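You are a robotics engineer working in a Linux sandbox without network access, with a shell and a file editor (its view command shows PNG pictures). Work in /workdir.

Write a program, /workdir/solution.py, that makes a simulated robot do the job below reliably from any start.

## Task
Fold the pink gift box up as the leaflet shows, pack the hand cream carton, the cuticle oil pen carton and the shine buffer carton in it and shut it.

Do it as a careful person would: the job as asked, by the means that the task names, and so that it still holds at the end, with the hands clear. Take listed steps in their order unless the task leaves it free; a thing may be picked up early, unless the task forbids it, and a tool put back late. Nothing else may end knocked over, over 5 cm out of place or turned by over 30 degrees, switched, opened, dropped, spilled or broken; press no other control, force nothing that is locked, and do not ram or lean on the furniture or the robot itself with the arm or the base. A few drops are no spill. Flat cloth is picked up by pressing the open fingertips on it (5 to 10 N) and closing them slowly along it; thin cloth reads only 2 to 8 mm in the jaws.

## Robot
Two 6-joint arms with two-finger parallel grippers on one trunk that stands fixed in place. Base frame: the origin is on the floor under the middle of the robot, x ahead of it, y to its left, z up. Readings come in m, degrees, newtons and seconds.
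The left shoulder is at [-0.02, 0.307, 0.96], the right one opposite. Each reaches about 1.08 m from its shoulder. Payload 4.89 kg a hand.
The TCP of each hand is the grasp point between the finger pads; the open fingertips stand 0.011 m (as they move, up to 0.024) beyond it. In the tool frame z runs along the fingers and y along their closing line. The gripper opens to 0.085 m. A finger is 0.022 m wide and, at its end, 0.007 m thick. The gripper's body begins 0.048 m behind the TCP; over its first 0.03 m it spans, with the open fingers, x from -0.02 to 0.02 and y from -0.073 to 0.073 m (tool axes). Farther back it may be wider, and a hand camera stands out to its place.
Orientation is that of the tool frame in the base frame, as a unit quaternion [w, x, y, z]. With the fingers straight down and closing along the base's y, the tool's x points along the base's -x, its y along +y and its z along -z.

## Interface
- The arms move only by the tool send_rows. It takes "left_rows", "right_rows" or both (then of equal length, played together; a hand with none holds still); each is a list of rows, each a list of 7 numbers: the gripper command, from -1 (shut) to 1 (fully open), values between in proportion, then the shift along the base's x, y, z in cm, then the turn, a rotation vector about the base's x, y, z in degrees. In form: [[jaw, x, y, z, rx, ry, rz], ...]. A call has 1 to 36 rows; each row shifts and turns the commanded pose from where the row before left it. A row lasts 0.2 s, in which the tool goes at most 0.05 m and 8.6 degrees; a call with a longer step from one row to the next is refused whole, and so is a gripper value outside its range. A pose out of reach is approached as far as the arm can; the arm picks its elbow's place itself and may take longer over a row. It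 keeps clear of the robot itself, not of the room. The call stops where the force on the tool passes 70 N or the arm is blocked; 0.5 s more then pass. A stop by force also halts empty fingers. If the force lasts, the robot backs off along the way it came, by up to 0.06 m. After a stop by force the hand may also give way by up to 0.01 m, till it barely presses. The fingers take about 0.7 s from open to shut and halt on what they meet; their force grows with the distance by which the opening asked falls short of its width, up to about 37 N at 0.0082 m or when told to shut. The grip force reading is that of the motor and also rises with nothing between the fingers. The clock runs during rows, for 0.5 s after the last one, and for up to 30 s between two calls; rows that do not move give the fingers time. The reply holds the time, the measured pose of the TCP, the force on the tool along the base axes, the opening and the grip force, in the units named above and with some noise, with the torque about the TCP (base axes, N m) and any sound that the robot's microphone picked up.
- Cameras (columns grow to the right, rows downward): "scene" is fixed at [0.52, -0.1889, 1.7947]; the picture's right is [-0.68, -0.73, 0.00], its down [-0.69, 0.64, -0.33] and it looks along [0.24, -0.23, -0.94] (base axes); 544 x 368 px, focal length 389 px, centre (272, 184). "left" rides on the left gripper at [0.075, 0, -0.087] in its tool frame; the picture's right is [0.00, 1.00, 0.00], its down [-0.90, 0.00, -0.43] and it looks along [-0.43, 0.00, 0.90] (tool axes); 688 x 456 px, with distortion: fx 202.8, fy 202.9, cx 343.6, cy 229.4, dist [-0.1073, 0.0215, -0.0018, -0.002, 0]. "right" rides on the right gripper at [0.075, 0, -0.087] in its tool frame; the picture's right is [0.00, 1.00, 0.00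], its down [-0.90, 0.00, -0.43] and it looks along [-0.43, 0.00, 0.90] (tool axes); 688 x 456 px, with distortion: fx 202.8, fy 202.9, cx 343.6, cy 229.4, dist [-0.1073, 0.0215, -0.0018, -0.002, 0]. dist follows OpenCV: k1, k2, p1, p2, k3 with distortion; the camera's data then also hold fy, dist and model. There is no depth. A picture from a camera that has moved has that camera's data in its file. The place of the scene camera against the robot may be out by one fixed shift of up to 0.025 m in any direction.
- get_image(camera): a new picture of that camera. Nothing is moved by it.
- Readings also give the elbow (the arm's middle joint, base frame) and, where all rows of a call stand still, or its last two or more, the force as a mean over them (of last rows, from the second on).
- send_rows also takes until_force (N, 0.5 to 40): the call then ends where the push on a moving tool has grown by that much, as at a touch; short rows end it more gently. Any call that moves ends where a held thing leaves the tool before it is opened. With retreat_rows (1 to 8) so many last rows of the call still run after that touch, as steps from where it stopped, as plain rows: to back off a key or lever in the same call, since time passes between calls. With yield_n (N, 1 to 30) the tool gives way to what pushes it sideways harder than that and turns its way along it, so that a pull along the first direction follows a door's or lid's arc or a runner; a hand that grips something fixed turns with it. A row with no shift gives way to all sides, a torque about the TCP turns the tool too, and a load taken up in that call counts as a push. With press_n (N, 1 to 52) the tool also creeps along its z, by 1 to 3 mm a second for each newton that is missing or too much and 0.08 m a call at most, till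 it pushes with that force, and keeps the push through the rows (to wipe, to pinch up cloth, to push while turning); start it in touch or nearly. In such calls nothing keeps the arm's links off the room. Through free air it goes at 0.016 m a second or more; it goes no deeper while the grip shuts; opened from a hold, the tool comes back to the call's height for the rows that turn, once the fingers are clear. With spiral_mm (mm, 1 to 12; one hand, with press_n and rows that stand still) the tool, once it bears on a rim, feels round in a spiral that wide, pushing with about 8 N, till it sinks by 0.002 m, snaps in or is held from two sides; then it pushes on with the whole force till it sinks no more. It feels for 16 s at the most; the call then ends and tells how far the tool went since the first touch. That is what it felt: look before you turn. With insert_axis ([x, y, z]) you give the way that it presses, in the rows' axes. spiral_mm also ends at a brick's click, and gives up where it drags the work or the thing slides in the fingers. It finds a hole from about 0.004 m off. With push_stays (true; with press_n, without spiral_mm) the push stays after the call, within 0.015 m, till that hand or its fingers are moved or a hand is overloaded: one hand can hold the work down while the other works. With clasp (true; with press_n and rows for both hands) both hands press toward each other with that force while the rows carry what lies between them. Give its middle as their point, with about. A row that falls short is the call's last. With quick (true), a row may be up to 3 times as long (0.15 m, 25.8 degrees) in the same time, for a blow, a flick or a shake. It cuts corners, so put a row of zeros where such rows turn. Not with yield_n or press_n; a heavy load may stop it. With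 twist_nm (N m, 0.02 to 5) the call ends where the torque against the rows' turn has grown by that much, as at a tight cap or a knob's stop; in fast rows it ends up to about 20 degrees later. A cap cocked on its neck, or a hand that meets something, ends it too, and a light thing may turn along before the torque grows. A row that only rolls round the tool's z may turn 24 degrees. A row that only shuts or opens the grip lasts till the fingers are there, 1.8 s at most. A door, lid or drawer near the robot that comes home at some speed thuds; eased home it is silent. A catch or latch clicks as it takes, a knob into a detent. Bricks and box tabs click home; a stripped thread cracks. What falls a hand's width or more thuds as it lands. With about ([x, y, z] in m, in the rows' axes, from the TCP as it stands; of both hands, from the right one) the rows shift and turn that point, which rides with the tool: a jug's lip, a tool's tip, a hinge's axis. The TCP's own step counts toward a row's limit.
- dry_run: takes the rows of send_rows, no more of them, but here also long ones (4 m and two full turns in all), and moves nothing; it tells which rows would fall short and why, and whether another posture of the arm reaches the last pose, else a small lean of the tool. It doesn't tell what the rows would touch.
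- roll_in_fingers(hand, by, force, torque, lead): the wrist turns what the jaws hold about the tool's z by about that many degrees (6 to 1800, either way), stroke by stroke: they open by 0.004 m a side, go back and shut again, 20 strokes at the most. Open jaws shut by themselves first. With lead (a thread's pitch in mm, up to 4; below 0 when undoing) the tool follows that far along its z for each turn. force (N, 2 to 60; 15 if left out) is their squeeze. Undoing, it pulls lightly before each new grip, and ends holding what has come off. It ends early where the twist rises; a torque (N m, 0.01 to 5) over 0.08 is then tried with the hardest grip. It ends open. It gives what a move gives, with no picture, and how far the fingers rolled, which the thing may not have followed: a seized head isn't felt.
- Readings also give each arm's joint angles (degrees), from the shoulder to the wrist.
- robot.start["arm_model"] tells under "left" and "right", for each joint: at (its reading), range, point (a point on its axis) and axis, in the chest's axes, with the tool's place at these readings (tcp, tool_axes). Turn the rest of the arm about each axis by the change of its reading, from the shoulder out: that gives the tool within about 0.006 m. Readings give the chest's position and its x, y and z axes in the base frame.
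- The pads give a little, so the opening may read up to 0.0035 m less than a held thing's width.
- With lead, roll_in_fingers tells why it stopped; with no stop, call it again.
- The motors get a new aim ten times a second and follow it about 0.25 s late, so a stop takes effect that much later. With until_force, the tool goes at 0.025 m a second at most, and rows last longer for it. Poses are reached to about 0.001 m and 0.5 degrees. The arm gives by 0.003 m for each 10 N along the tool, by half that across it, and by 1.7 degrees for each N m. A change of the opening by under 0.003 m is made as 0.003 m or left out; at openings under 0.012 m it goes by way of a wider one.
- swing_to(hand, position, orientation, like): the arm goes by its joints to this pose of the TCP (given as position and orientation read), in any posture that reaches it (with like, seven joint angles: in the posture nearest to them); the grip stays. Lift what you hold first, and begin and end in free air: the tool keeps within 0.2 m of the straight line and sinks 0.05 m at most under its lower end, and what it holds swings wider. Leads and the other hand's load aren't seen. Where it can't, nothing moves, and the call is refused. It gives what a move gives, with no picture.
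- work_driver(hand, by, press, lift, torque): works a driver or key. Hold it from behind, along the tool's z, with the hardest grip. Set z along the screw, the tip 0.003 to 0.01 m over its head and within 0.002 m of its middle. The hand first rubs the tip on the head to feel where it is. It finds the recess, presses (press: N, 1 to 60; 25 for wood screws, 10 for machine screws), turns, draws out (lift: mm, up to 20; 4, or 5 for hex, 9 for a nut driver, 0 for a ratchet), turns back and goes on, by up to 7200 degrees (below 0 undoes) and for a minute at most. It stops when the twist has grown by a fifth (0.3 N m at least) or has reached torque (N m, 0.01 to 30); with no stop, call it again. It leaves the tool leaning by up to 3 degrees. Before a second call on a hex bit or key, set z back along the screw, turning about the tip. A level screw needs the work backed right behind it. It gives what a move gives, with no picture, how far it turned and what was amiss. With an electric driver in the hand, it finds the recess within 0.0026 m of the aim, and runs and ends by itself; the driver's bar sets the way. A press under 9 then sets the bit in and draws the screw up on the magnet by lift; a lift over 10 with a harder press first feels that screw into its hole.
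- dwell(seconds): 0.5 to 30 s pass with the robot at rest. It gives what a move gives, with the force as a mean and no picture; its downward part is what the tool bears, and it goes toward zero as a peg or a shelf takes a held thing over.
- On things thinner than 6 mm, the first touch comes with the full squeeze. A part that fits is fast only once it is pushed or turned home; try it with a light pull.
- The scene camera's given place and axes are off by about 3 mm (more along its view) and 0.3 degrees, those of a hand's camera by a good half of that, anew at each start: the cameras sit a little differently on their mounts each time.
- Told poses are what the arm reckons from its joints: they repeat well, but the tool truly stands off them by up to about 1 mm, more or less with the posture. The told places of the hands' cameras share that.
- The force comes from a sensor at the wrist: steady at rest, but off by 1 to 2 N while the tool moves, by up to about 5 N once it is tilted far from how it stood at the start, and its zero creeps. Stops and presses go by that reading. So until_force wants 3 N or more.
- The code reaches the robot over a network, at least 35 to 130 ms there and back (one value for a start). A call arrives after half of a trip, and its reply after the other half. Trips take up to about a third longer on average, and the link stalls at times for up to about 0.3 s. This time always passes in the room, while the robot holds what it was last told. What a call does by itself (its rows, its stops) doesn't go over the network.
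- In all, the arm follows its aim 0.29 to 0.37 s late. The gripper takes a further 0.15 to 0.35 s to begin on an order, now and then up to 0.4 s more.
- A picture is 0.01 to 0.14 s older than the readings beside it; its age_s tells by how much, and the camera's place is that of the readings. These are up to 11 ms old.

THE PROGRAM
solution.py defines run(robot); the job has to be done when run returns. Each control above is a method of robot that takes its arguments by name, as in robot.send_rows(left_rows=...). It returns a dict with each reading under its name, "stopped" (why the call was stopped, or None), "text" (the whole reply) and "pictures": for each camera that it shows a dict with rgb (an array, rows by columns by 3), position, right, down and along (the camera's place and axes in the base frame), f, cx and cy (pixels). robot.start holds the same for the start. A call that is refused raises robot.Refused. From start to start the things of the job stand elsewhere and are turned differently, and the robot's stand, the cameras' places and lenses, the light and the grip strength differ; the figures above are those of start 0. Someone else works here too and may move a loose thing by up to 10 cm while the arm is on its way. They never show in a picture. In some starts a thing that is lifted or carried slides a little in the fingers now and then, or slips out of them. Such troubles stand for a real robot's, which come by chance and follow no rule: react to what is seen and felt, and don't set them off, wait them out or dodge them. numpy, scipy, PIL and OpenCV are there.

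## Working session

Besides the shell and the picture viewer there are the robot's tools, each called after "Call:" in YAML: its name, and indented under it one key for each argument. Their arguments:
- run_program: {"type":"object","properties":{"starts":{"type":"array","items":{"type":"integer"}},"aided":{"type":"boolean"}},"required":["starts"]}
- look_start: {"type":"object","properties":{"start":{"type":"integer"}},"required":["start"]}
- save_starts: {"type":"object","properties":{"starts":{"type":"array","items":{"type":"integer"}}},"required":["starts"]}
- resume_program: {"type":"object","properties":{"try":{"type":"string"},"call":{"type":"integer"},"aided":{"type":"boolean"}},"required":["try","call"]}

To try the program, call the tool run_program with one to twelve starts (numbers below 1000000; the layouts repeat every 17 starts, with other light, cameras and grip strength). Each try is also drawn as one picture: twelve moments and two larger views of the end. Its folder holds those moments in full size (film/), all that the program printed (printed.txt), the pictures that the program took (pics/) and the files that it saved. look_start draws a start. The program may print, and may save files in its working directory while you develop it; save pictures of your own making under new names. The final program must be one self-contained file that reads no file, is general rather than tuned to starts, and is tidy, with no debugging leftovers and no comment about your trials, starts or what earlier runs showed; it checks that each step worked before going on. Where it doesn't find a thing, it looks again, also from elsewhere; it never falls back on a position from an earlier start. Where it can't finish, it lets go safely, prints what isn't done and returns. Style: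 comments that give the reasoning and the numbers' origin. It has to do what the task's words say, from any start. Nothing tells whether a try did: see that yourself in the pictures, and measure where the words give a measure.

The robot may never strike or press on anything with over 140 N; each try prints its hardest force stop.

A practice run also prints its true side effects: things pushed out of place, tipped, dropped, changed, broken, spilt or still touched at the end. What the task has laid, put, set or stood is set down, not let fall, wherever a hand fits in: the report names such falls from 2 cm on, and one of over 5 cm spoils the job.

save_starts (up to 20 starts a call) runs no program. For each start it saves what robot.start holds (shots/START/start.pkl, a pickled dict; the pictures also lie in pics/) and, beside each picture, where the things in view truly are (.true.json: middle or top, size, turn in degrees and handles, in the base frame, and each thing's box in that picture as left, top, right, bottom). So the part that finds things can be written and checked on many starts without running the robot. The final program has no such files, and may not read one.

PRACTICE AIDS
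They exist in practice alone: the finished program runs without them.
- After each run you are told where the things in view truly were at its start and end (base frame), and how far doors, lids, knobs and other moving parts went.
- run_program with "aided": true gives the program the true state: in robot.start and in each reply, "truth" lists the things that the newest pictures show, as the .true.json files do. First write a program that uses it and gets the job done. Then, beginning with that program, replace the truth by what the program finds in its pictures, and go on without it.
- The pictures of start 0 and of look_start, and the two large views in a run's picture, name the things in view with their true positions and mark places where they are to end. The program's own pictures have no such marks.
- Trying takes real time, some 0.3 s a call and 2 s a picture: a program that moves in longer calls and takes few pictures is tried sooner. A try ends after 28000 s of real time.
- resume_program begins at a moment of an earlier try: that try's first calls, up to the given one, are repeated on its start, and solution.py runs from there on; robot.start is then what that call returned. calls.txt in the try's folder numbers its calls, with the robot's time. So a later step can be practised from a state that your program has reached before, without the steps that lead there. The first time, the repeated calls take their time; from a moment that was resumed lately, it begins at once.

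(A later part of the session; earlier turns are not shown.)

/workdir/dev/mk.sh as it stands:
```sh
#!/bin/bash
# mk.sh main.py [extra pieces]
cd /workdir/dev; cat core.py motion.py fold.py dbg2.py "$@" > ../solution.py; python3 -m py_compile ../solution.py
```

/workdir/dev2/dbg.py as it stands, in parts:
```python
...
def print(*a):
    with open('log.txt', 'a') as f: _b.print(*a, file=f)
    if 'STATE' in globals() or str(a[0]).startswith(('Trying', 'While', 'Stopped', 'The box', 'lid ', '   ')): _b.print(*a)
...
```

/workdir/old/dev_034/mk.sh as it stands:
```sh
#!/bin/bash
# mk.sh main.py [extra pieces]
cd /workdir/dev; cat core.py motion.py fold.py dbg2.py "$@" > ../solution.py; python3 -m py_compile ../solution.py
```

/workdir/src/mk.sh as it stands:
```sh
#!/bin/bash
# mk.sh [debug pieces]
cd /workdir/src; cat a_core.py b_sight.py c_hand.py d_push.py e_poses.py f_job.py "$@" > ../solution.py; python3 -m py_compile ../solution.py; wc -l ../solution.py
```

```bash
cd /workdir && sed -n 1,420p src/f_job.py
```

```text
# ---------------------------------------------------------------------------------------------------------------
# The job
# ---------------------------------------------------------------------------------------------------------------

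class Job:
    def __init__(self, robot):
        self.robot = robot
        self.hands = {side: Hand(robot, side) for side in SIDES}
        self.left, self.right = self.hands[-1], self.hands[1]
        self.scene_mount = np.zeros(6)
        self.board = self.station = self.box = None  # the station is where the box is folded
        self.angles = dict.fromkeys(PANELS, 0.0)
        self.overbend = {"back": 153.0, "front": 153.0, "tuck": 122.0}
        self.cartons = {}
        self.packed = {}  # name: the width that it takes up in the box
        self.filled_to = FLOOR_V  # v of the foremost carton's face in the box

    # ---- Moving in the box's frame ----

    def go(self, hand, *path, pace=40):
        hand.move(*map(self.box.pose, path), pace=pace)

    def at(self, hand):
        pose = hand.pose
        return Pose(self.box.local(pose.tip), self.box.axes.T @ pose.axes, pose.gap)

    def park(self, hand):
        rest = self.station.pose(REST[hand.side])
        if np.linalg.norm(hand.pose.tip - rest.tip) > 5 or hand.gap:
            hand.move(rest)

    def pin(self, hand, pose, force=25):
        """Keeps the box still by pressing on it. 25 N give far more friction than a crease's few newtons need."""
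        pose = pose.on(hand.side) if pose is WALL_PIN else pose
        if hand.duty is not None and np.allclose(hand.duty.tip, pose.tip):
            return
        self.release(hand)
        self.go(hand, pose.back(60) + 50 * Z, pose + 25 * Z)
        self.go(hand, pose + 3 * Z, pace=6)
        hand.duty = pose
        hand.press(-Z, force, 18, stay=True)
        if self.at(hand).tip[2] < pose.tip[2] - 15:
            raise Trouble(f"the {hand.name} hand slid off the box")

    def hold_front(self, hand):
        """Keeps the box still, and its front wall square, by pinching that wall."""
        if hand.duty is FRONT_GRIP:
            return
        self.release(self.hands[-hand.side])
        self.release(hand)
        pose = FRONT_GRIP.on(hand.side).opened(40)
        self.go(hand, pose + vec(hand.side * 90, -30, 130), pose + 70 * Z)
        self.go(hand, pose, pace=15)
        hand.duty = FRONT_GRIP
        hand.grip(0)
        self.angles["front"] = 90

    def release(self, hand):
        duty, hand.duty = hand.duty, None
        if duty is FRONT_GRIP:
            hand.grip(40)
            self.go(hand, self.at(hand) + 70 * Z, self.at(hand) + vec(hand.side * 90, -30, 130), pace=20)
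        elif duty is not None:
            self.go(hand, self.at(hand) + 20 * Z, pace=6)  # up to 15 mm of this only take the push away
            self.go(hand, self.at(hand).back(85), pace=20)
        self.park(hand)

    def free_hands(self):
        """After a mishap: sets down what is carried and draws the hands back the way that their fingers point."""
        for hand in sorted(self.hands.values(), key=lambda hand: hand.duty is not None):
            try:
                if hand.carrying:
                    now = self.at(hand)
                    if now.tip[2] > 50:  # only near the box is a carton carried that high
                        aside = Pose(vec(hand.side * 260, 10, 100), now.axes, hand.gap)
                        self.go(hand, now + (100 - now.tip[2]) * Z, aside, aside - 50 * Z, pace=15)
                    self.set_down(hand)
                elif hand.duty is None and self.at(hand).tip[2] < 200:
                    hand.grip(min(85, hand.gap + 8))
                    self.go(hand, self.at(hand).back(70), self.at(hand).back(70) + 80 * Z, pace=12)
                self.release(hand)
            except Trouble as trouble:
                print(f"While clearing the hands, {trouble}.")
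            hand.carrying = False

    def achieve(self, what, step, check, done, tries=3):
        """Does a step and checks it, until it is done."""
        for _ in range(tries):
            if done():
                return
            try:
                step()
            except Trouble as trouble:
                print(f"Trying to {what}: {trouble}.")
                self.free_hands()
            check()
        if not done():
            raise Trouble(f"could not {what}")

    def bend(self, what, step, least, expected):
        """Achieves that panels stay at the angles in `least` or beyond. The step should leave them as `expected`."""
        def done():
            return all(self.angles[panel] / angle >= 1 for panel, angle in least.items())

        def check():
            before = self.angles
            self.look(expected)
            if not done() and any(hand.duty for hand in self.hands.values()):
                # Two cameras are surer than one, and a further try should begin with a fresh hold.
                self.free_hands()
                self.angles = before
                self.look(expected)

        self.achieve(what, step, check, done)

    # ---- Looking ----

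    def scene(self):
        return View(self.robot.get_image(camera="scene")["pictures"]["scene"], self.scene_mount)

    def more_views(self):
        """Views of the table, for as long as they are asked for: at last from other places, with the arms aside."""
        for attempt in range(3):
            idle = [hand for hand in self.hands.values() if hand.duty is None]
            for hand in idle if attempt else ():
                hand.move(hand.pose + vec(-50, -130 * hand.side, 0))
            yield self.scene()
            yield from (hand.view() for hand in idle)

    def measure(self, views, box, expected, spread):
        """The best fit of three: the last step did what was expected, did it by half or did nothing."""
        loose = {panel: 4 for panel in ("front", "back", "lid") if self.angles["back"]}
        loose.update({panel: 4 + abs(angle - self.angles[panel]) / 5 for panel, angle in expected.items()})
        fits = []
        for share in (1, 0.5, 0) if expected else (0,):
            guess = {panel: was + share * (expected.get(panel, was) - was) for panel, was in self.angles.items()}
            fit = fit_box(views, box, guess, loose, spread)
            fits.append((agreement(views, *fit) * (1 + share / 200), fit))  # in doubt, it did as expected
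        return max(fits, key=lambda fit: fit[0])[1]

    def look(self, expected=None):
        """Measures the box with the idle hands' cameras."""
        expected = expected or {}
        idle = [hand for hand in self.hands.values() if hand.duty is None]
        for hand in idle:
            self.park(hand)
        views = [hand.view() for hand in idle]
        box, angles = self.measure(views, self.box, expected, 5)
        if np.linalg.norm(box.origin - self.box.origin) > 15 or pink_share(views, box, angles) < 0.82:
            # It is not where it was: it was pushed, or somebody moved it by up to 100 mm.
            if not any(self.angles.values()):
                box = spot_blank(self.more_views()) or box
            box, _ = self.measure(views + [self.scene()], box, expected, 40)
            box, angles = self.measure(views, box, expected, 5)
            if pink_share(views, box, angles) < 0.7:
                raise Trouble("the box is not to be made out")
        self.box, self.angles = box, angles

    def ground(self, point):
        """The height of the board or the table at a place, or None beyond the part of the table that is in reach."""
        u, v, _ = self.board.local(point)
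        if abs(u) < BOARD_U and abs(v) < BOARD_V:
            return BOARD_Z
        return TABLE_Z if abs(u) < BOARD_U + 450 and -BOARD_V - 25 < v < BOARD_V + 70 else None

    def box_floor(self, point):
        return BOARD_Z + CARD if (abs(self.box.local(point)[:2]) < vec(WING_U, FLOOR_V)).all() else None

    def find(self, name):
        near, found = self.cartons.get(name), []
        for view in self.more_views():
            found.append(spot_carton(name, view, self.ground, near))
            best = best_carton(found, near)
            if best and best.match > (0.8 if len(found) < 3 else 0.55):
                break
        if best is None:
            raise Trouble(f"the {name} is not to be seen")
        self.cartons[name] = best

    def survey(self):
        """Finds the blank, the board and the cartons, and learns how the cameras truly sit."""
        self.box = spot_blank(self.more_views())
        if self.box is None:
            raise Trouble("the flat box is not to be seen")
        scene = self.scene()
        rough = fit_board([scene], self.box.point(BALANCE * V))
        self.choose_station(rough)
        for hand in self.hands.values():
            self.park(hand)
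        for hand in self.hands.values():
            self.calibrate(hand)
        self.choose_station(fit_board([hand.view() for hand in self.hands.values()], rough.origin))
        self.scene_mount[:3] = (self.board.origin - rough.origin) @ scene.axes
        self.look()
        for name in CARTONS:
            self.find(name)

    def choose_station(self, board):
        """On the board's front edge, at y = -150 for the left arm's reach unless the left flap would overhang."""
        u = max(board.local(vec(board.origin[0], -150, 0))[0], 200 - BOARD_U)
        x, y, _ = board.point(vec(u, -BOARD_V - FRONT_V - OVERHANG, 0))
        self.board, self.station = board, Frame(x, y, BOARD_Z + CARD / 2, board.yaw)

    def calibrate(self, hand):
        """A camera's told place puts the box up to 5 mm out; views with the hand turned three ways reveal that."""
        for _ in range(3):
            self.look()
            views = []
            for pose in (Pose(vec(110, 30, 200), leaning(25, 0, -U)), None, Pose(vec(160, -10, 180), aim(-Z, U))):
                hand.move(self.station.pose(pose.on(hand.side) if pose else REST[hand.side]))
                views.append(hand.view())
            self.park(hand)
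            mount = fit_mount(views, self.box)
            for view in views:
                view.remount(mount)
            blank, flat_angles = fit_box(views, self.box, {}, {}, 3)
            if all(pink_share([view], blank, flat_angles) > 0.88 for view in views):
                hand.mount = mount
                return

    # ---- Taking cartons ----

    def grasp_pose(self, hand, carton):
        # A carton that hangs over the board's edge slopes down to the table, so its middle is a little lower.
        on_board = [self.ground(point) == BOARD_Z for point in carton.line()]
        ground = BOARD_Z if on_board[3] else BOARD_Z - 3 if any(on_board) else TABLE_Z
        if any(self.ground(carton.middle + reach * carton.axes[:, 1]) == BOARD_Z for reach in (-35, 35)):
            ground = max(ground, BOARD_Z - 5)  # a finger comes down over the board
        end = carton.along * (1 if carton.along @ (hand.shoulder - carton.middle) > 0 else -1)
        axes = aim(-cos(PITCH) * Z - sin(PITCH) * end, end)
        tips = vec(*carton.middle[:2], ground + GRIP_HEIGHT)
        poses = [Pose(tips, rot(end, roll) @ axes, carton.width - SQUEEZE) for roll in (0, 12, -12)]
        return next((pose for pose in poses if hand.reaches(pose + 90 * Z)), None)

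    def draw_in(self, hand, carton):
        """Rakes a carton that is too far to grasp nearer, with the open fingertips of a hand that leans far back."""
        toward = unit((hand.shoulder - carton.middle) * vec(1, 1, 0))
        beyond = abs(carton.along @ toward) * carton.length / 2 + carton.width / 2 + 25
        axes = aim(-cos(40) * Z - sin(40) * toward, Z)
        pose = Pose(vec(*(carton.middle - beyond * toward)[:2], BOARD_Z + 8), axes, 0)
        hand.move(pose + 150 * toward + 150 * Z, pose + 45 * Z)
        hand.feel(pose, force=5)
        hand.move(hand.pose + 120 * toward, pace=8)
        hand.move(hand.pose + 100 * toward + 150 * Z)

    def pick(self, name):
        """Takes a carton with the hand on its side and lifts it 35 mm. Gives that hand."""
        carton = self.cartons[name]
        hand = self.hands[1 if self.station.local(carton.middle)[0] > -60 else -1]
        self.park(hand)
        # It is looked at again on the way down, until it lies where the hand is aiming: it may have been moved.
        for height in (90, 50, 50, 50, 50):
            grasp = self.grasp_pose(hand, carton)
            if grasp is None:
                self.park(hand)
                self.draw_in(hand, carton)
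                raise Trouble(f"the {name} was out of reach and had to be drawn nearer")
            wide = grasp.opened(carton.width + 16)
            if height == 90:
                hand.move(Pose(wide.tip + 0.25 * (hand.pose.tip - wide.tip) + 80 * Z, wide.axes, wide.gap))
            hand.move(wide + height * Z)
            seen = spot_carton(name, hand.view(), self.ground, carton)
            if seen is None:
                raise Trouble(f"the {name} is no longer where it was")
            settled = np.linalg.norm((seen.middle - carton.middle)[:2]) < 8 and abs(seen.along @ carton.along) > cos(8)
            carton = seen
            if settled and height == 50:
                break
        grasp = self.grasp_pose(hand, carton) or grasp
        wide = grasp.opened(carton.width + 16)
        hand.move(wide + 35 * Z)
        if hand.feel(wide, force=6) and hand.pose.tip[2] > wide.tip[2] + 3:
            raise Trouble(f"a finger met something on its way down to the {name}")
        # If nothing is met at its width, it lies on its narrow side.
        for width in (carton.width, carton.thick):
            hand.grip(width - SQUEEZE)
            if hand.holds():
                break
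        hand.carrying = True
        hand.move(hand.pose + 35 * Z, pace=8)
        if not hand.holds():
            raise Trouble(f"the {name} did not come up")
        return hand

    def set_down(self, hand):
        now = hand.pose
        hand.feel(now + ((self.ground(now.tip) or TABLE_Z) + GRIP_HEIGHT - 1 - now.tip[2]) * Z, force=4)
        hand.grip(hand.gap + 14)
        hand.carrying = False
        hand.move(hand.pose + 60 * Z, pace=15)

    # ---- Getting the blank to the station ----

    def in_the_way(self, name):
        """The fingers pass low up to 330 mm beside the station, and 180 mm beside the lid's part of the blank."""
        u, v, _ = self.station.local(self.cartons[name].line()).T
        return ((abs(u) < 350) & (v < 120) | (abs(u) < 200) & (v < 320)).any()

    def put_aside(self, name):
        hand = self.pick(name)
        others = [carton.line() for other, carton in self.cartons.items() if other != name]

        def room(u, v):
            line = self.station.point(vec(u, v, 0) + np.linspace(-60, 60, 7)[:, None] * V)
            straddling = abs(abs(self.board.local(line[3])[0]) - BOARD_U) < 30
            return min(70, clearance(flat(self.box.local(line))).min(), 70 - 20 * straddling,
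                       *[abs(flat(line)[:, None] - flat(other)).min() for other in others])

        u, v = max([(hand.side * u, v) for u in (430, 490, 550, 610) for v in (20, 100)], key=lambda p: room(*p))
        spot = self.station.pose(Pose(vec(u, v, GRIP_HEIGHT + 35), leaning(PITCH, 270, -V), hand.gap))
        hand.move(spot, pace=25)
        self.set_down(hand)
        self.cartons[name].middle = spot.tip
        self.park(hand)

    def at_station(self):
        """The overhang has to be within 4 mm of its mark; sideways it matters little."""
        u, v, _ = self.station.local(self.box.origin)
        return abs(u) < 18 and abs(v) < 4 and abs(wrap(self.box.yaw - self.station.yaw)) < 2.5

    def push_blank(self):
        obstacles = np.concatenate([flat(carton.line()) for carton in self.cartons.values()])
        plan = plan_push(self.box, self.station, self.board, obstacles, self.hands)
        if plan is None:
            raise Trouble("no push is possible")
        hand, way = plan
        # Only the upright side of a fingertip pushes a 3 mm edge; its sloping back would ride up on the card.
        facing = 1 if way[0][1] @ self.station.axes @ vec(0.3 * hand.side, -1, 0) > 0 else -1
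        path = [Pose(point - PAD_WIDTH / 2 * into + 0.5 * Z, aim(-Z, facing * into)) for point, into in way]
        before = path[0] - 10 * way[0][1]
        hand.move(before + 35 * Z)
        # The idle hand sees whether the blank was moved while this one came.
        watcher = self.hands[-hand.side].view()
        if np.linalg.norm(fit_box([watcher], self.box, {}, {}, 10)[0].origin - self.box.origin) < 10:
            if not hand.feel(before + 2 * Z, force=5):
                hand.move(before, *path, pace=10)
                hand.move(path[-1] - 4 * way[-1][1] + 8 * Z, pace=10)
        hand.move(hand.pose + 60 * Z)

    def prepare(self):
        for name in CARTONS:
            self.achieve(f"move the {name} aside", lambda: self.put_aside(name), lambda: self.find(name),
                         lambda: not self.in_the_way(name), 5)
        self.look()
        self.achieve("push the blank to the board's edge", self.push_blank, self.look, self.at_station, 20)

    # ---- Folding ----

    def swing(self, hand, poser, start, top, end, then=(), hold=0):
        """Takes a panel from `start` to `top` and on along `then`, and lets it back gently: a snap undoes the fold."""
        self.go(hand, *map(poser, span(start, top, 7)), *then, pace=14)
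        if hold:
            hand.wait(hold)
        self.go(hand, *then[::-1], *map(poser, span(top, end, 7)), pace=14)

    def start_back(self):
        """The left hand tips the blank over the board's edge, so that the right one gets under its far end."""
        self.release(self.left)
        if not self.at_station():
            self.achieve("push the blank back", self.push_blank, self.look, self.at_station, 10)
        self.pin(self.left, LEVER, 7)
        under = hook_back(7)
        self.go(self.right, under + vec(110, 0, 90), under + 70 * U)
        self.go(self.right, under, pace=15)
        self.go(self.left, LEVER + 3 * Z, pace=1)
        self.go(self.left, LEVER + 50 * Z, pace=15)
        self.left.duty = None
        self.press_floor()
        self.swing(self.right, hook_back, 7, 75, 22)
        self.go(self.right, self.at(self.right) + 50 * U, pace=15)
        self.go(self.right, self.at(self.right) + vec(40, 0, 100))

    def press_floor(self):
        """35 N, for the front wall is going to be lifted with a push of up to 15 N along the board."""
        self.pin(self.left, FLOOR_PIN, 35)

    def start_front(self):
        """A fingertip's side, pressed on the wall's overhanging edge, lifts it by friction."""
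        self.press_floor()
        hand = self.right
        low = Pose(vec(40, FRONT_V - 17, -6.5), aim(-Z, -V))
        self.go(hand, low + vec(90, -20, 120), low + 50 * Z)
        self.go(hand, low, pace=10)
        if not hand.feel(self.box.pose(low + 13 * V), force=3, pace=0.5):
            raise Trouble("the front wall's edge was not felt")
        edge = Pose(self.at(hand).tip, low.axes)

        def lifted(a):
            return edge - (FRONT_V + FLOOR_V) * vec(0, 1 - cos(a), sin(a))

        hand.press(self.box.axes @ V, 11, 4, [self.box.pose(lifted(a)) for a in span(2, 40, 2)])
        self.go(hand, lifted(75) - 8 * Z, pace=8)
        self.go(hand, lifted(40) - 4 * Z, lifted(20) - 10 * V, pace=8)
        self.go(hand, self.at(hand) + vec(60, -20, 110))

    def next_overbend(self, wall):
        """153 degrees leave a wall at about 86. If it stands short after that, it is bent further to make up for it."""
        if self.angles[wall] > 55:
            self.overbend[wall] = min(168, self.overbend[wall] + (87 - self.angles[wall]) / 0.6)
        return self.overbend[wall]

    def set_back(self):
        self.pin(self.left, FLAP_PIN)
        hand, start = self.right, self.angles["back"] - 15
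        self.go(hand, hook_back(start) + vec(90, 0, 70), hook_back(start) + 45 * U)
        self.swing(hand, hook_back, start, 130, 68, overbend_back(self.next_overbend("back")), hold=12)
        self.go(hand, self.at(hand) + 100 * U, pace=19)

    def set_front(self):
        self.pin(self.left, FLAP_PIN)
        hand, start = self.right, self.angles["front"] - 12
        self.go(hand, poke_front(start) + vec(120, -45, 150), poke_front(start) + vec(0, -45, 60),
                poke_front(start) - 30 * V)
        self.swing(hand, poke_front, start, self.next_overbend("front"), 68, hold=12)
        self.go(hand, self.at(hand) - 30 * V, pace=15)
        self.go(hand, self.at(hand) + vec(120, -15, 120))

    def fold_ears(self, hand):
```

```bash
cd /workdir && sed -n 420,700p src/f_job.py; cat dev2/dbg.py; awk 'length>120' src/*.py
```

```text
    def fold_ears(self, hand):
        self.hold_front(self.hands[-hand.side])
        for wall in ("back", "front"):
            ear = f"{hand.name} {wall} ear"
            if self.angles[ear] > 50:
                continue
            path = [pose.on(hand.side) for pose in ear_sweep(wall, self.angles[wall])]
            aside = hand.side * 55 * U if wall == "back" else 45 * Z
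            self.go(hand, path[0] + 1.5 * aside + 50 * Z, path[0] + aside, path[0], pace=25)
            self.go(hand, *path, *path[:7:-1], pace=12)
            self.go(hand, self.at(hand).back(70), pace=20)

    def raise_side(self, hand):
        """Lifts a side flap upright. While it lies flat, the other hand tips the box to let the finger under it."""
        holder, angle = self.hands[-hand.side], self.angles[f"{hand.name} outer"]
        self.hold_front(holder)
        path = [lift_side(a).on(hand.side) for a in span(max(7, angle - 15), 90, 7)]
        held = self.at(holder)
        if angle < 22:
            self.go(holder, held + vec(0, 2, 19), held + vec(0, 7, 38), pace=8)
        self.go(hand, path[0] + vec(hand.side * 60, 0, 50), path[0] + hand.side * 40 * U)
        self.go(hand, path[0], pace=10)
        if angle < 22:
            self.go(holder, held + vec(0, 2, 19), held, pace=8)
        self.go(hand, *path, pace=12)

    def start_side(self, hand):
        self.raise_side(hand)
        self.go(hand, *[lift_side(a).on(hand.side) for a in span(90, 30, 7)], pace=10)
        self.go(hand, self.at(hand) + hand.side * 50 * U, self.at(hand) + vec(hand.side * 70, 0, 80))

    def right_back(self, hand):
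        """The back wall stays anywhere from 75 to 86 degrees; leaning out, its ear would block the side wall's top."""
        path = [nudge_back(a).on(hand.side) for a in span(62, 98, 6)]
        via = path[0].back(60) + vec(hand.side * 70, -10, 30)
        self.go(hand, via, path[0].back(60), path[0])
        self.go(hand, *path, pace=10)
        self.go(hand, *path[:1:-1], pace=6)
        self.go(hand, self.at(hand).back(60), via)
        self.park(hand)

    def lock_side(self, hand):
        """Rolls a side flap over the ears and presses its tabs into the floor."""
        self.hold_front(self.hands[-hand.side])
        if self.angles[f"{SIDES[-hand.side]} top"] < 45:
            self.right_back(hand)
        if self.angles[f"{hand.name} top"] < 25:
            path = roll_down(20)
            self.raise_side(hand)
            self.go(hand, *[pose.on(hand.side) for pose in roll_over()], pace=8)
        else:
            # It has sprung back half rolled: the hand spans it as it lies, and rights it.
            path = roll_down(-5)[1:]
            rise = [with_side(path[0], a).on(hand.side) for a in span(self.angles[f"{hand.name} outer"] - 5, 90, 7)]
            self.go(hand, rise[0].back(70) + 60 * Z, rise[0].back(70))
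            self.go(hand, *rise, pace=8)
        hand.feel(*[self.box.pose(pose.on(hand.side)) for pose in path], force=30, pace=4)
        if self.at(hand).tip[2] > HEIGHT - 15 or hand.opening > 35:
            raise Trouble("the fingers did not get down astride the side wall")
        for _ in range(4):
            home = self.press_tabs(hand)
            hand.grip(22)
            if home:
                break
            # A finger can jam on the card. Opening frees it, and the next squeeze comes lower down, with more leverage.
            hand.feel(hand.pose + (13 - self.at(hand).tip[2]) * Z, force=8)
        self.go(hand, self.at(hand) + 80 * Z, pace=10)
        self.go(hand, self.at(hand) + vec(hand.side * 70, -30, 30))

    def press_tabs(self, hand):
        """Squeezes a side wall's three layers together and presses on its top. Tells whether the tabs clicked."""
        hand.grip(0)
        if hand.opening > 3 * CARD + 4:
            return False
        # They go home at about 35 N; pressing on beyond that would crush the wall's top.
        for force in (30, 37, 44, 52):
            if not hand.heard("click"):
                hand.press(-Z, force, 12, stay=True)
        home = hand.heard("click")
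        self.go(hand, self.at(hand) + 3 * Z, pace=10)
        return home

    def fold_wing(self, hand):
        self.release(hand)
        self.pin(self.hands[-hand.side], WALL_PIN)
        path = [wing_sweep(a).on(hand.side) for a in span(-8, 172, 10)]
        self.go(hand, path[0] + vec(hand.side * 70, -60, 50), path[0] + vec(hand.side * 50, 12, 10), path[0] + 12 * V)
        self.go(hand, *path, pace=8)
        hand.wait(1.5)  # leaves it a few degrees past square, so that it enters inside the side wall
        self.go(hand, *path[:7:-1], pace=5)
        self.go(hand, self.at(hand).back(50), pace=15)

    def fold_tuck(self):
        """The same move bends the lid back to about -30 degrees, which makes room for packing."""
        self.pin(self.left, WALL_PIN)
        hand, start = self.right, (self.angles["lid"], self.angles["tuck"])
        self.go(hand, pinch_tuck(*start).opened(30).back(60) + 30 * Z, pinch_tuck(*start).opened(30).back(50))
        self.go(hand, pinch_tuck(*start).opened(30), pace=15)
        hand.grip(0)
        bends = np.r_[np.linspace(start, (-66, 112), 16), np.linspace((-66, 112), (-31, 58), 8)]
        self.go(hand, *[pinch_tuck(*bend) for bend in bends], pace=8)
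        hand.grip(25)
        self.go(hand, self.at(hand).back(50), pace=15)
        self.release(self.left)

    def fold(self):
        """The leaflet's steps 2 to 6. The hands take turns, so that they seldom have to change their hold."""
        left, right = self.left, self.right
        self.bend("lift the back wall", self.start_back, {"back": 18}, {"back": 33})
        self.bend("lift the front wall", self.start_front, {"front": 22}, {"front": 37})
        self.bend("set the back wall", self.set_back, {"back": 80}, {"back": 87})
        self.bend("set the front wall", self.set_front, {"front": 78}, {"front": 85})
        self.release(left)
        self.look()
        for hand in (left, right):
            ears = [f"{hand.name} {wall} ear" for wall in ("back", "front")]
            self.bend(f"fold the {hand.name} ears in", lambda: self.fold_ears(hand), dict.fromkeys(ears, 50),
                      {**dict.fromkeys(ears, 82), "back": 79})
        for hand in (right, left):
            wall = f"{hand.name} outer"
            self.bend(f"raise the {wall} wall", lambda: self.start_side(hand), {wall: 22}, {wall: 39})
        for hand in (left, right):
            parts = [f"{hand.name} {part}" for part in ("outer", "top", "inner", "front ear", "back ear")]
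            self.bend(f"lock the {hand.name} wall", lambda: self.lock_side(hand), dict(zip(parts, (76, 50))),
                      dict.fromkeys(parts + ["back"], 90))
        self.release(left)
        self.look()
        for hand in (left, right):
            wing = f"{hand.name} wing"
            self.bend(f"fold the {wing}", lambda: self.fold_wing(hand), {wing: 50}, {wing: 95})
        self.bend("fold the tuck flap", self.fold_tuck, {"tuck": 35, "lid": -20}, {"tuck": 57, "lid": -30})

    # ---- Packing ----

    def put_in(self, name):
        """Lowers a carton in front of those that are in already; on top of them, should there be no room."""
        hand = self.pick(name)
        width = hand.opening + 1
        height = GRIP_HEIGHT + 35 if abs(self.at(hand).tip[0]) > 200 else 90
        self.go(hand, Pose(vec(*self.at(hand).tip[:2], height), self.at(hand).axes, hand.gap),
                Pose(vec(hand.side * 240, -20, height), leaning(PITCH, 270, -V), hand.gap), pace=25)
        self.go(hand, (over_box(0, 90, hand.gap) + vec(190, -35, 0)).on(hand.side), pace=25)
        # It may have slid along between the fingers, and the lid's wings leave the longest one only 13 mm each end.
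        view, held = hand.view(), Carton(name, hand.pose.tip, self.box.axes, width)
        seen = held.fitted(view, held.votes(view), (20, 2, 2))
        slid = (seen.middle - held.middle) @ held.along if seen.match > 0.4 else 0
        if abs(slid) > 25:
            raise Trouble(f"the {name} was held too near its end")

        v = min(-2, self.filled_to - 4.5 - width / 2)
        if v < -31:
            v = self.filled_to + 14
        # The linkage clears the rim with the tips 20 mm up in the middle and 26 mm up near the front wall,
        # which leaves the carton 9 to 15 mm to go.
        end = over_box(v, np.interp(v, [-25, -8], [26, 20]), hand.gap).on(hand.side) - slid * U
        above = [Pose(vec(end.tip[0], min(v, -20), 90), end.axes, hand.gap),
                 Pose(vec(end.tip[0], min(v, -8), 80), end.axes, hand.gap)]
        self.go(hand, *above, pace=20)
        if not hand.holds():
            raise Trouble(f"the {name} slipped out")
        hand.feel(self.box.pose(end + 25 * Z), self.box.pose(end), force=5)
        if self.at(hand).tip[2] > 50:
            raise Trouble(f"the {name} caught on the box")
        hand.grip(width + 4)
        hand.carrying = False
        self.go(hand, self.at(hand) + 22 * Z, pace=6)
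        self.go(hand, *[pose.opened(hand.gap) for pose in above[::-1]], pace=15)
        self.packed[name] = width
        if hand is self.left:
            self.park(hand)

    def shove_back(self, u, goal):
        """Pushes the cartons in the box back until the foremost one's face is at `goal`."""
        hand, path = self.right, [shove(u, v) for v in span(self.filled_to - 4, goal, 5)]
        self.go(hand, path[0] + 70 * Z)
        if not hand.feel(self.box.pose(path[0]), force=5) or self.at(hand).tip[2] < 13:
            hand.feel(*map(self.box.pose, path), force=6)
        self.go(hand, shove(u, np.clip(goal - 6, -26, 0)) + 15 * Z, shove(u, -15) + 70 * Z, pace=12)

    def check_packed(self, name):
        """Looks into the box, and makes room in front while other cartons are still to come."""
        filled_before = self.filled_to
        for shoves in range(3):
            self.go(self.right, PEEK + vec(60, -30, 20), PEEK)
            carton = spot_carton(name, self.right.view(), self.box_floor, width=self.packed.get(name))
            if carton is None:
                self.packed.pop(name, None)
                break
            self.packed[name] = carton.width
            self.filled_to = self.box.local(carton.corners())[:, 1].min()
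            if not shoves:
                self.filled_to = min(self.filled_to, filled_before)
            goal = FLOOR_V - 2.5 - sum(self.packed.values())
            # Beyond 22 mm from the middle there is no room for the fingers between a carton and the front wall.
            if len(self.packed) == len(CARTONS) or shoves == 2 or not -22 < self.filled_to < goal - 4:
                break
            self.shove_back(np.clip(self.box.local(carton.middle)[0], -10, 10), goal)
        self.go(self.right, PEEK + vec(60, -30, 20))
        self.look()

    def pack(self):
        for name in CARTONS:
            def step():
                self.find(name)
                self.put_in(name)

            self.achieve(f"pack the {name}", step, lambda: self.check_packed(name), lambda: name in self.packed, 5)

    # ---- Shutting ----

    def lower_lid(self):
        """Bent to 80 degrees, the lid stays at about 40, where the open hand can span it and its flap."""
        self.pin(self.left, WALL_PIN)
        hand, start = self.right, self.angles["lid"] - 12
        self.go(hand, pull_lid(start) + vec(70, 0, 110), pull_lid(start) + 90 * Z)
        self.go(hand, pull_lid(start), pace=15)
        self.go(hand, *map(pull_lid, np.r_[span(start, 80, 6), span(80, 10, 6)]), pace=8)
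        self.go(hand, self.at(hand) + 70 * Z, pace=15)

    def tuck_in(self):
        """Leads the flap in behind the front wall and presses the lid home.

        The flap has to be bent past 106 degrees to miss that wall, and it lags the fingers by up to 10.
        """
        self.pin(self.left, WALL_PIN)
        hand, bend, path = self.right, self.overbend["tuck"], [push_lid(a) for a in span(66, 74, 2)]
        self.overbend["tuck"] += 5  # for a further try
        if self.angles["lid"] < 70:
            path[:0] = [wrap_corner(50, a) for a in span(40, bend, 8)] + [wrap_corner(a, bend) for a in span(53, 63, 3)]
        self.go(hand, path[0] + vec(60, 0, 120), path[0] + 70 * Z)
        self.go(hand, path[0], pace=8)
        if hand.feel(*map(self.box.pose, path), force=14):
            raise Trouble("the flap or a wing met the rim")
        self.go(hand, *map(push_lid, span(76, 86, 2)), pace=5)
        hand.press(-Z, 10, 14)
        self.go(hand, self.at(hand) + 20 * Z, pace=4)
        self.go(hand, self.at(hand) + vec(40, 0, 90))
        self.release(self.left)

    def check_shut(self):
        self.look({"lid": 90, "tuck": 90})
        self.go(self.right, SKIM)
        guess = {**self.angles, "lid": min(self.angles["lid"], 86)}
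        self.angles = fit_box([self.right.view()], self.box, guess, {"lid": 8}, 2)[1]
        self.park(self.right)

    def shut(self):
        self.bend("lower the lid", self.lower_lid, {"lid": 26}, {"lid": 40, "tuck": 55})
        self.achieve("shut the lid", self.tuck_in, self.check_shut, lambda: self.angles["lid"] > 85)


def run(robot):
    job = Job(robot)
    stages = [("find the things", job.survey), ("lay the blank ready", job.prepare), ("fold the box", job.fold),
              ("pack the cartons", job.pack), ("shut the lid", job.shut)]
    for i, (_, stage) in enumerate(stages):
        try:
            stage()
        except Trouble as trouble:
            if job.station:
                job.free_hands()
            print(f"Stopped: {trouble}. Not done: {', '.join(what for what, _ in stages[i:])}.")
            return
    print("The box is folded, packed and shut.")


# ================= DEBUG =================
import time as _time, pickle as _pickle
SHORT = {'front wall':'F','back wall':'B','lid':'LID','tuck flap':'T','left front ear':'lfe','right front ear':'rfe','left back ear':'lbe','right back ear':'rbe',
 'left outer wall':'lo','left wall top':'lt','left inner wall':'li','right outer wall':'ro','right wall top':'rt','right inner wall':'ri','left lid wing':'lw','right lid wing':'rw'}
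LONG = {'F':'front','B':'back','LID':'lid','T':'tuck','lfe':'left front ear','rfe':'right front ear','lbe':'left back ear','rbe':'right back ear','lo':'left outer','lt':'left top','li':'left inner','ro':'right outer','rt':'right top','ri':'right inner','lw':'left wing','rw':'right wing'}
np.set_printoptions(suppress=True, precision=1, linewidth=200)
class Spy:
    def __init__(s, r):
        s.r = r; s.start = r.start; s.Refused = r.Refused; s.T = {t['name']: t for t in r.start.get('truth', [])}; s.n = 0; s.t = r.start['t']; s.pics = []; s.fmax = 0
    def __getattr__(s, n):
        def call(**k):
            out = getattr(s.r, n)(**k); s.n += 1; s.t = out.get('t', s.t)
            s.T.update({t['name']: t for t in out.get('truth', [])})
            if n == 'get_image': p = out['pictures'][k['camera']]; s.pics.append((k['camera'], dict(p, rgb=cv2.imencode('.png', p['rgb'])[1])))
            else:
                if out.get('heard'): print('  heard', out['heard'], '#%d' % s.n)
                if out.get('stopped'): print('  stop', out['stopped'][15:65], '#%d' % s.n)
            return out
        return call
_last = {}
import builtins as _b
def print(*a):
    with open('log.txt', 'a') as f: _b.print(*a, file=f)
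    if 'STATE' in globals() or str(a[0]).startswith(('Trying', 'While', 'Stopped', 'The box', 'lid ', '   ')): _b.print(*a)
def report(job, tag, unsure=()):
    R = job.robot; T = R.T; out = ['%s #%d t%d' % (tag, R.n, R.t)]
    b = T.get('pink gift box'); x, y, _ = job.box.origin
    out.append('(%.0f,%.0f,%.1f)' % (x, y, job.box.yaw))
    if b: out.append('err(%.0f,%.0f,%.1f)' % (x - 1000 * b['centre'][0], y - 1000 * b['centre'][1], wrap(job.box.yaw - b['yaw'])))
    for n, k in SHORT.items():
        t = T.get('pink gift box ' + n); e = job.angles[LONG[k]]
        if t:
            if abs(t['now'] - _last.get(k, 0)) > 2 or abs(e - _last.get(k + 'e', 0)) > 4: out.append('%s %.0f/%.0f' % (k, e, t['now'])); _last[k] = t['now']; _last[k + 'e'] = e
        elif abs(e - _last.get(k, 0)) > 2: out.append('%s %.0f' % (k, e)); _last[k] = e
    print(*out)
    duty = {s: h.duty and next((n for n in ('LEVER', 'FLOOR_PIN', 'FLAP_PIN', 'FRONT_GRIP') if globals().get(n) is h.duty), 'WALL_PIN') for s, h in job.hands.items()}
    F = lambda f: f and [*map(float, f.origin), float(f.yaw)]
    with open('states.txt', 'a') as f: f.write(repr((R.n, tag, F(job.box), F(job.station), F(job.board), {k: round(float(v), 1) for k, v in job.angles.items()}, {s: [round(float(x), 3) for x in h.mount] for s, h in job.hands.items()}, [round(float(x), 3) for x in job.scene_mount], {k: float(v) for k, v in job.packed.items()}, duty)) + '\n')
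_Job = Job
class Job(_Job):
    what = ''
    def achieve(self, what, *a, **k):
        self.what = what; return super().achieve(what, *a, **k)
    def look(self, expected=None):
        expected = expected or {}
        before = dict(self.angles), [*self.box.origin, self.box.yaw]; self.robot.pics = []
        try: super().look(expected)
        finally:
            with open('look%03d.pkl' % self.robot.n, 'wb') as f: _pickle.dump(dict(what=self.what, before=before, expected=expected, pics=self.robot.pics, truth=self.robot.T, mounts={h.name: h.mount for h in self.hands.values()}, scene=self.scene_mount), f)
        report(self, self.what); self.what = '.'
    def press_tabs(self, hand):
        g, z = hand.opening, self.at(hand).tip[2]; r = super().press_tabs(hand); print(' tabs gap %.1f z %.0f -> gap %.1f z %.0f' % (g, z, hand.opening, self.at(hand).tip[2]), r); return r
    def calibrate(self, hand):
        super().calibrate(hand); print('mount', hand.name, hand.mount[:3], np.round(hand.mount[3:] * 10) )
    def find(self, name):
        super().find(name); c = self.cartons[name]; t = self.robot.T.get(name)
        print('found', name[:5], self.station.local(c.middle)[:2].round(), '%.2f' % c.match, *(['err', (c.middle - 1000 * np.array(t['centre']))[:2].round()] if t else []))
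    def check_shut(self):
        super().check_shut(); T = self.robot.T
        print('lid %.1f' % self.angles['lid'], *['%s %.0f' % (k, T['pink gift box ' + n]['now']) for n, k in SHORT.items() if 'pink gift box ' + n in T])
    def put_in(self, name):
        super().put_in(name); print('put', name[:5], {k[:5]: round(float(v), 1) for k, v in self.packed.items()})
    def check_packed(self, name):
        super().check_packed(name); T = self.robot.T
        if 'pink gift box' in T:
            b = T['pink gift box']; F = Frame(b['centre'][0] * 1000, b['centre'][1] * 1000, 759.5, b['yaw'])
            for n in [name]:
                if n in T: print('   ', n[:5], 'filled %.0f' % self.filled_to, F.local(1000 * np.array(T[n]['centre'])), 'yaw %.0f' % wrap(T[n]['yaw'] - F.yaw), 'tilt', T[n].get('tilt'))
_fitted = Carton.fitted
def fitted(self, view, votes, spread):
    c = _fitted(self, view, votes, spread)
    if spread[1] == 2: print(' inhand', self.name[:5], (c.middle - self.middle) @ self.axes, '%.2f' % c.match)
    return c
Carton.fitted = fitted
_holds = Hand.holds
def holds(self):
    print(' holds %.1f/%.1f %.1fN' % (self.opening, self.gap, self.reading('grasp_force'))); return _holds(self)
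Hand.holds = holds
_run = run
def run(robot):
    _run(Spy(robot))
```

```bash
cd /workdir; ls runs | tail -30
```

```text
036_start10
037_start10
038_start10
039_start10
040_start16
040_start2
040_start5
041_start16
042_start16
042_start5
043_start0
043_start13
043_start4
043_start8
044_start4
045_start4
046_start4
047_start4
048_start1
048_start11
048_start12
048_start14
048_start15
048_start3
048_start6
048_start7
048_start9
049_start7
050_start15
051_start7
```

```bash
cd /workdir && src/mk.sh ../dev2/dbg.py; python3 -c "
for s in (102,104,106,109,111,112,115,117,118,122): print(s, s%17)"
```

```text
1569 ../solution.py
102 0
104 2
106 4
109 7
111 9
112 10
115 13
117 15
118 16
122 3
```

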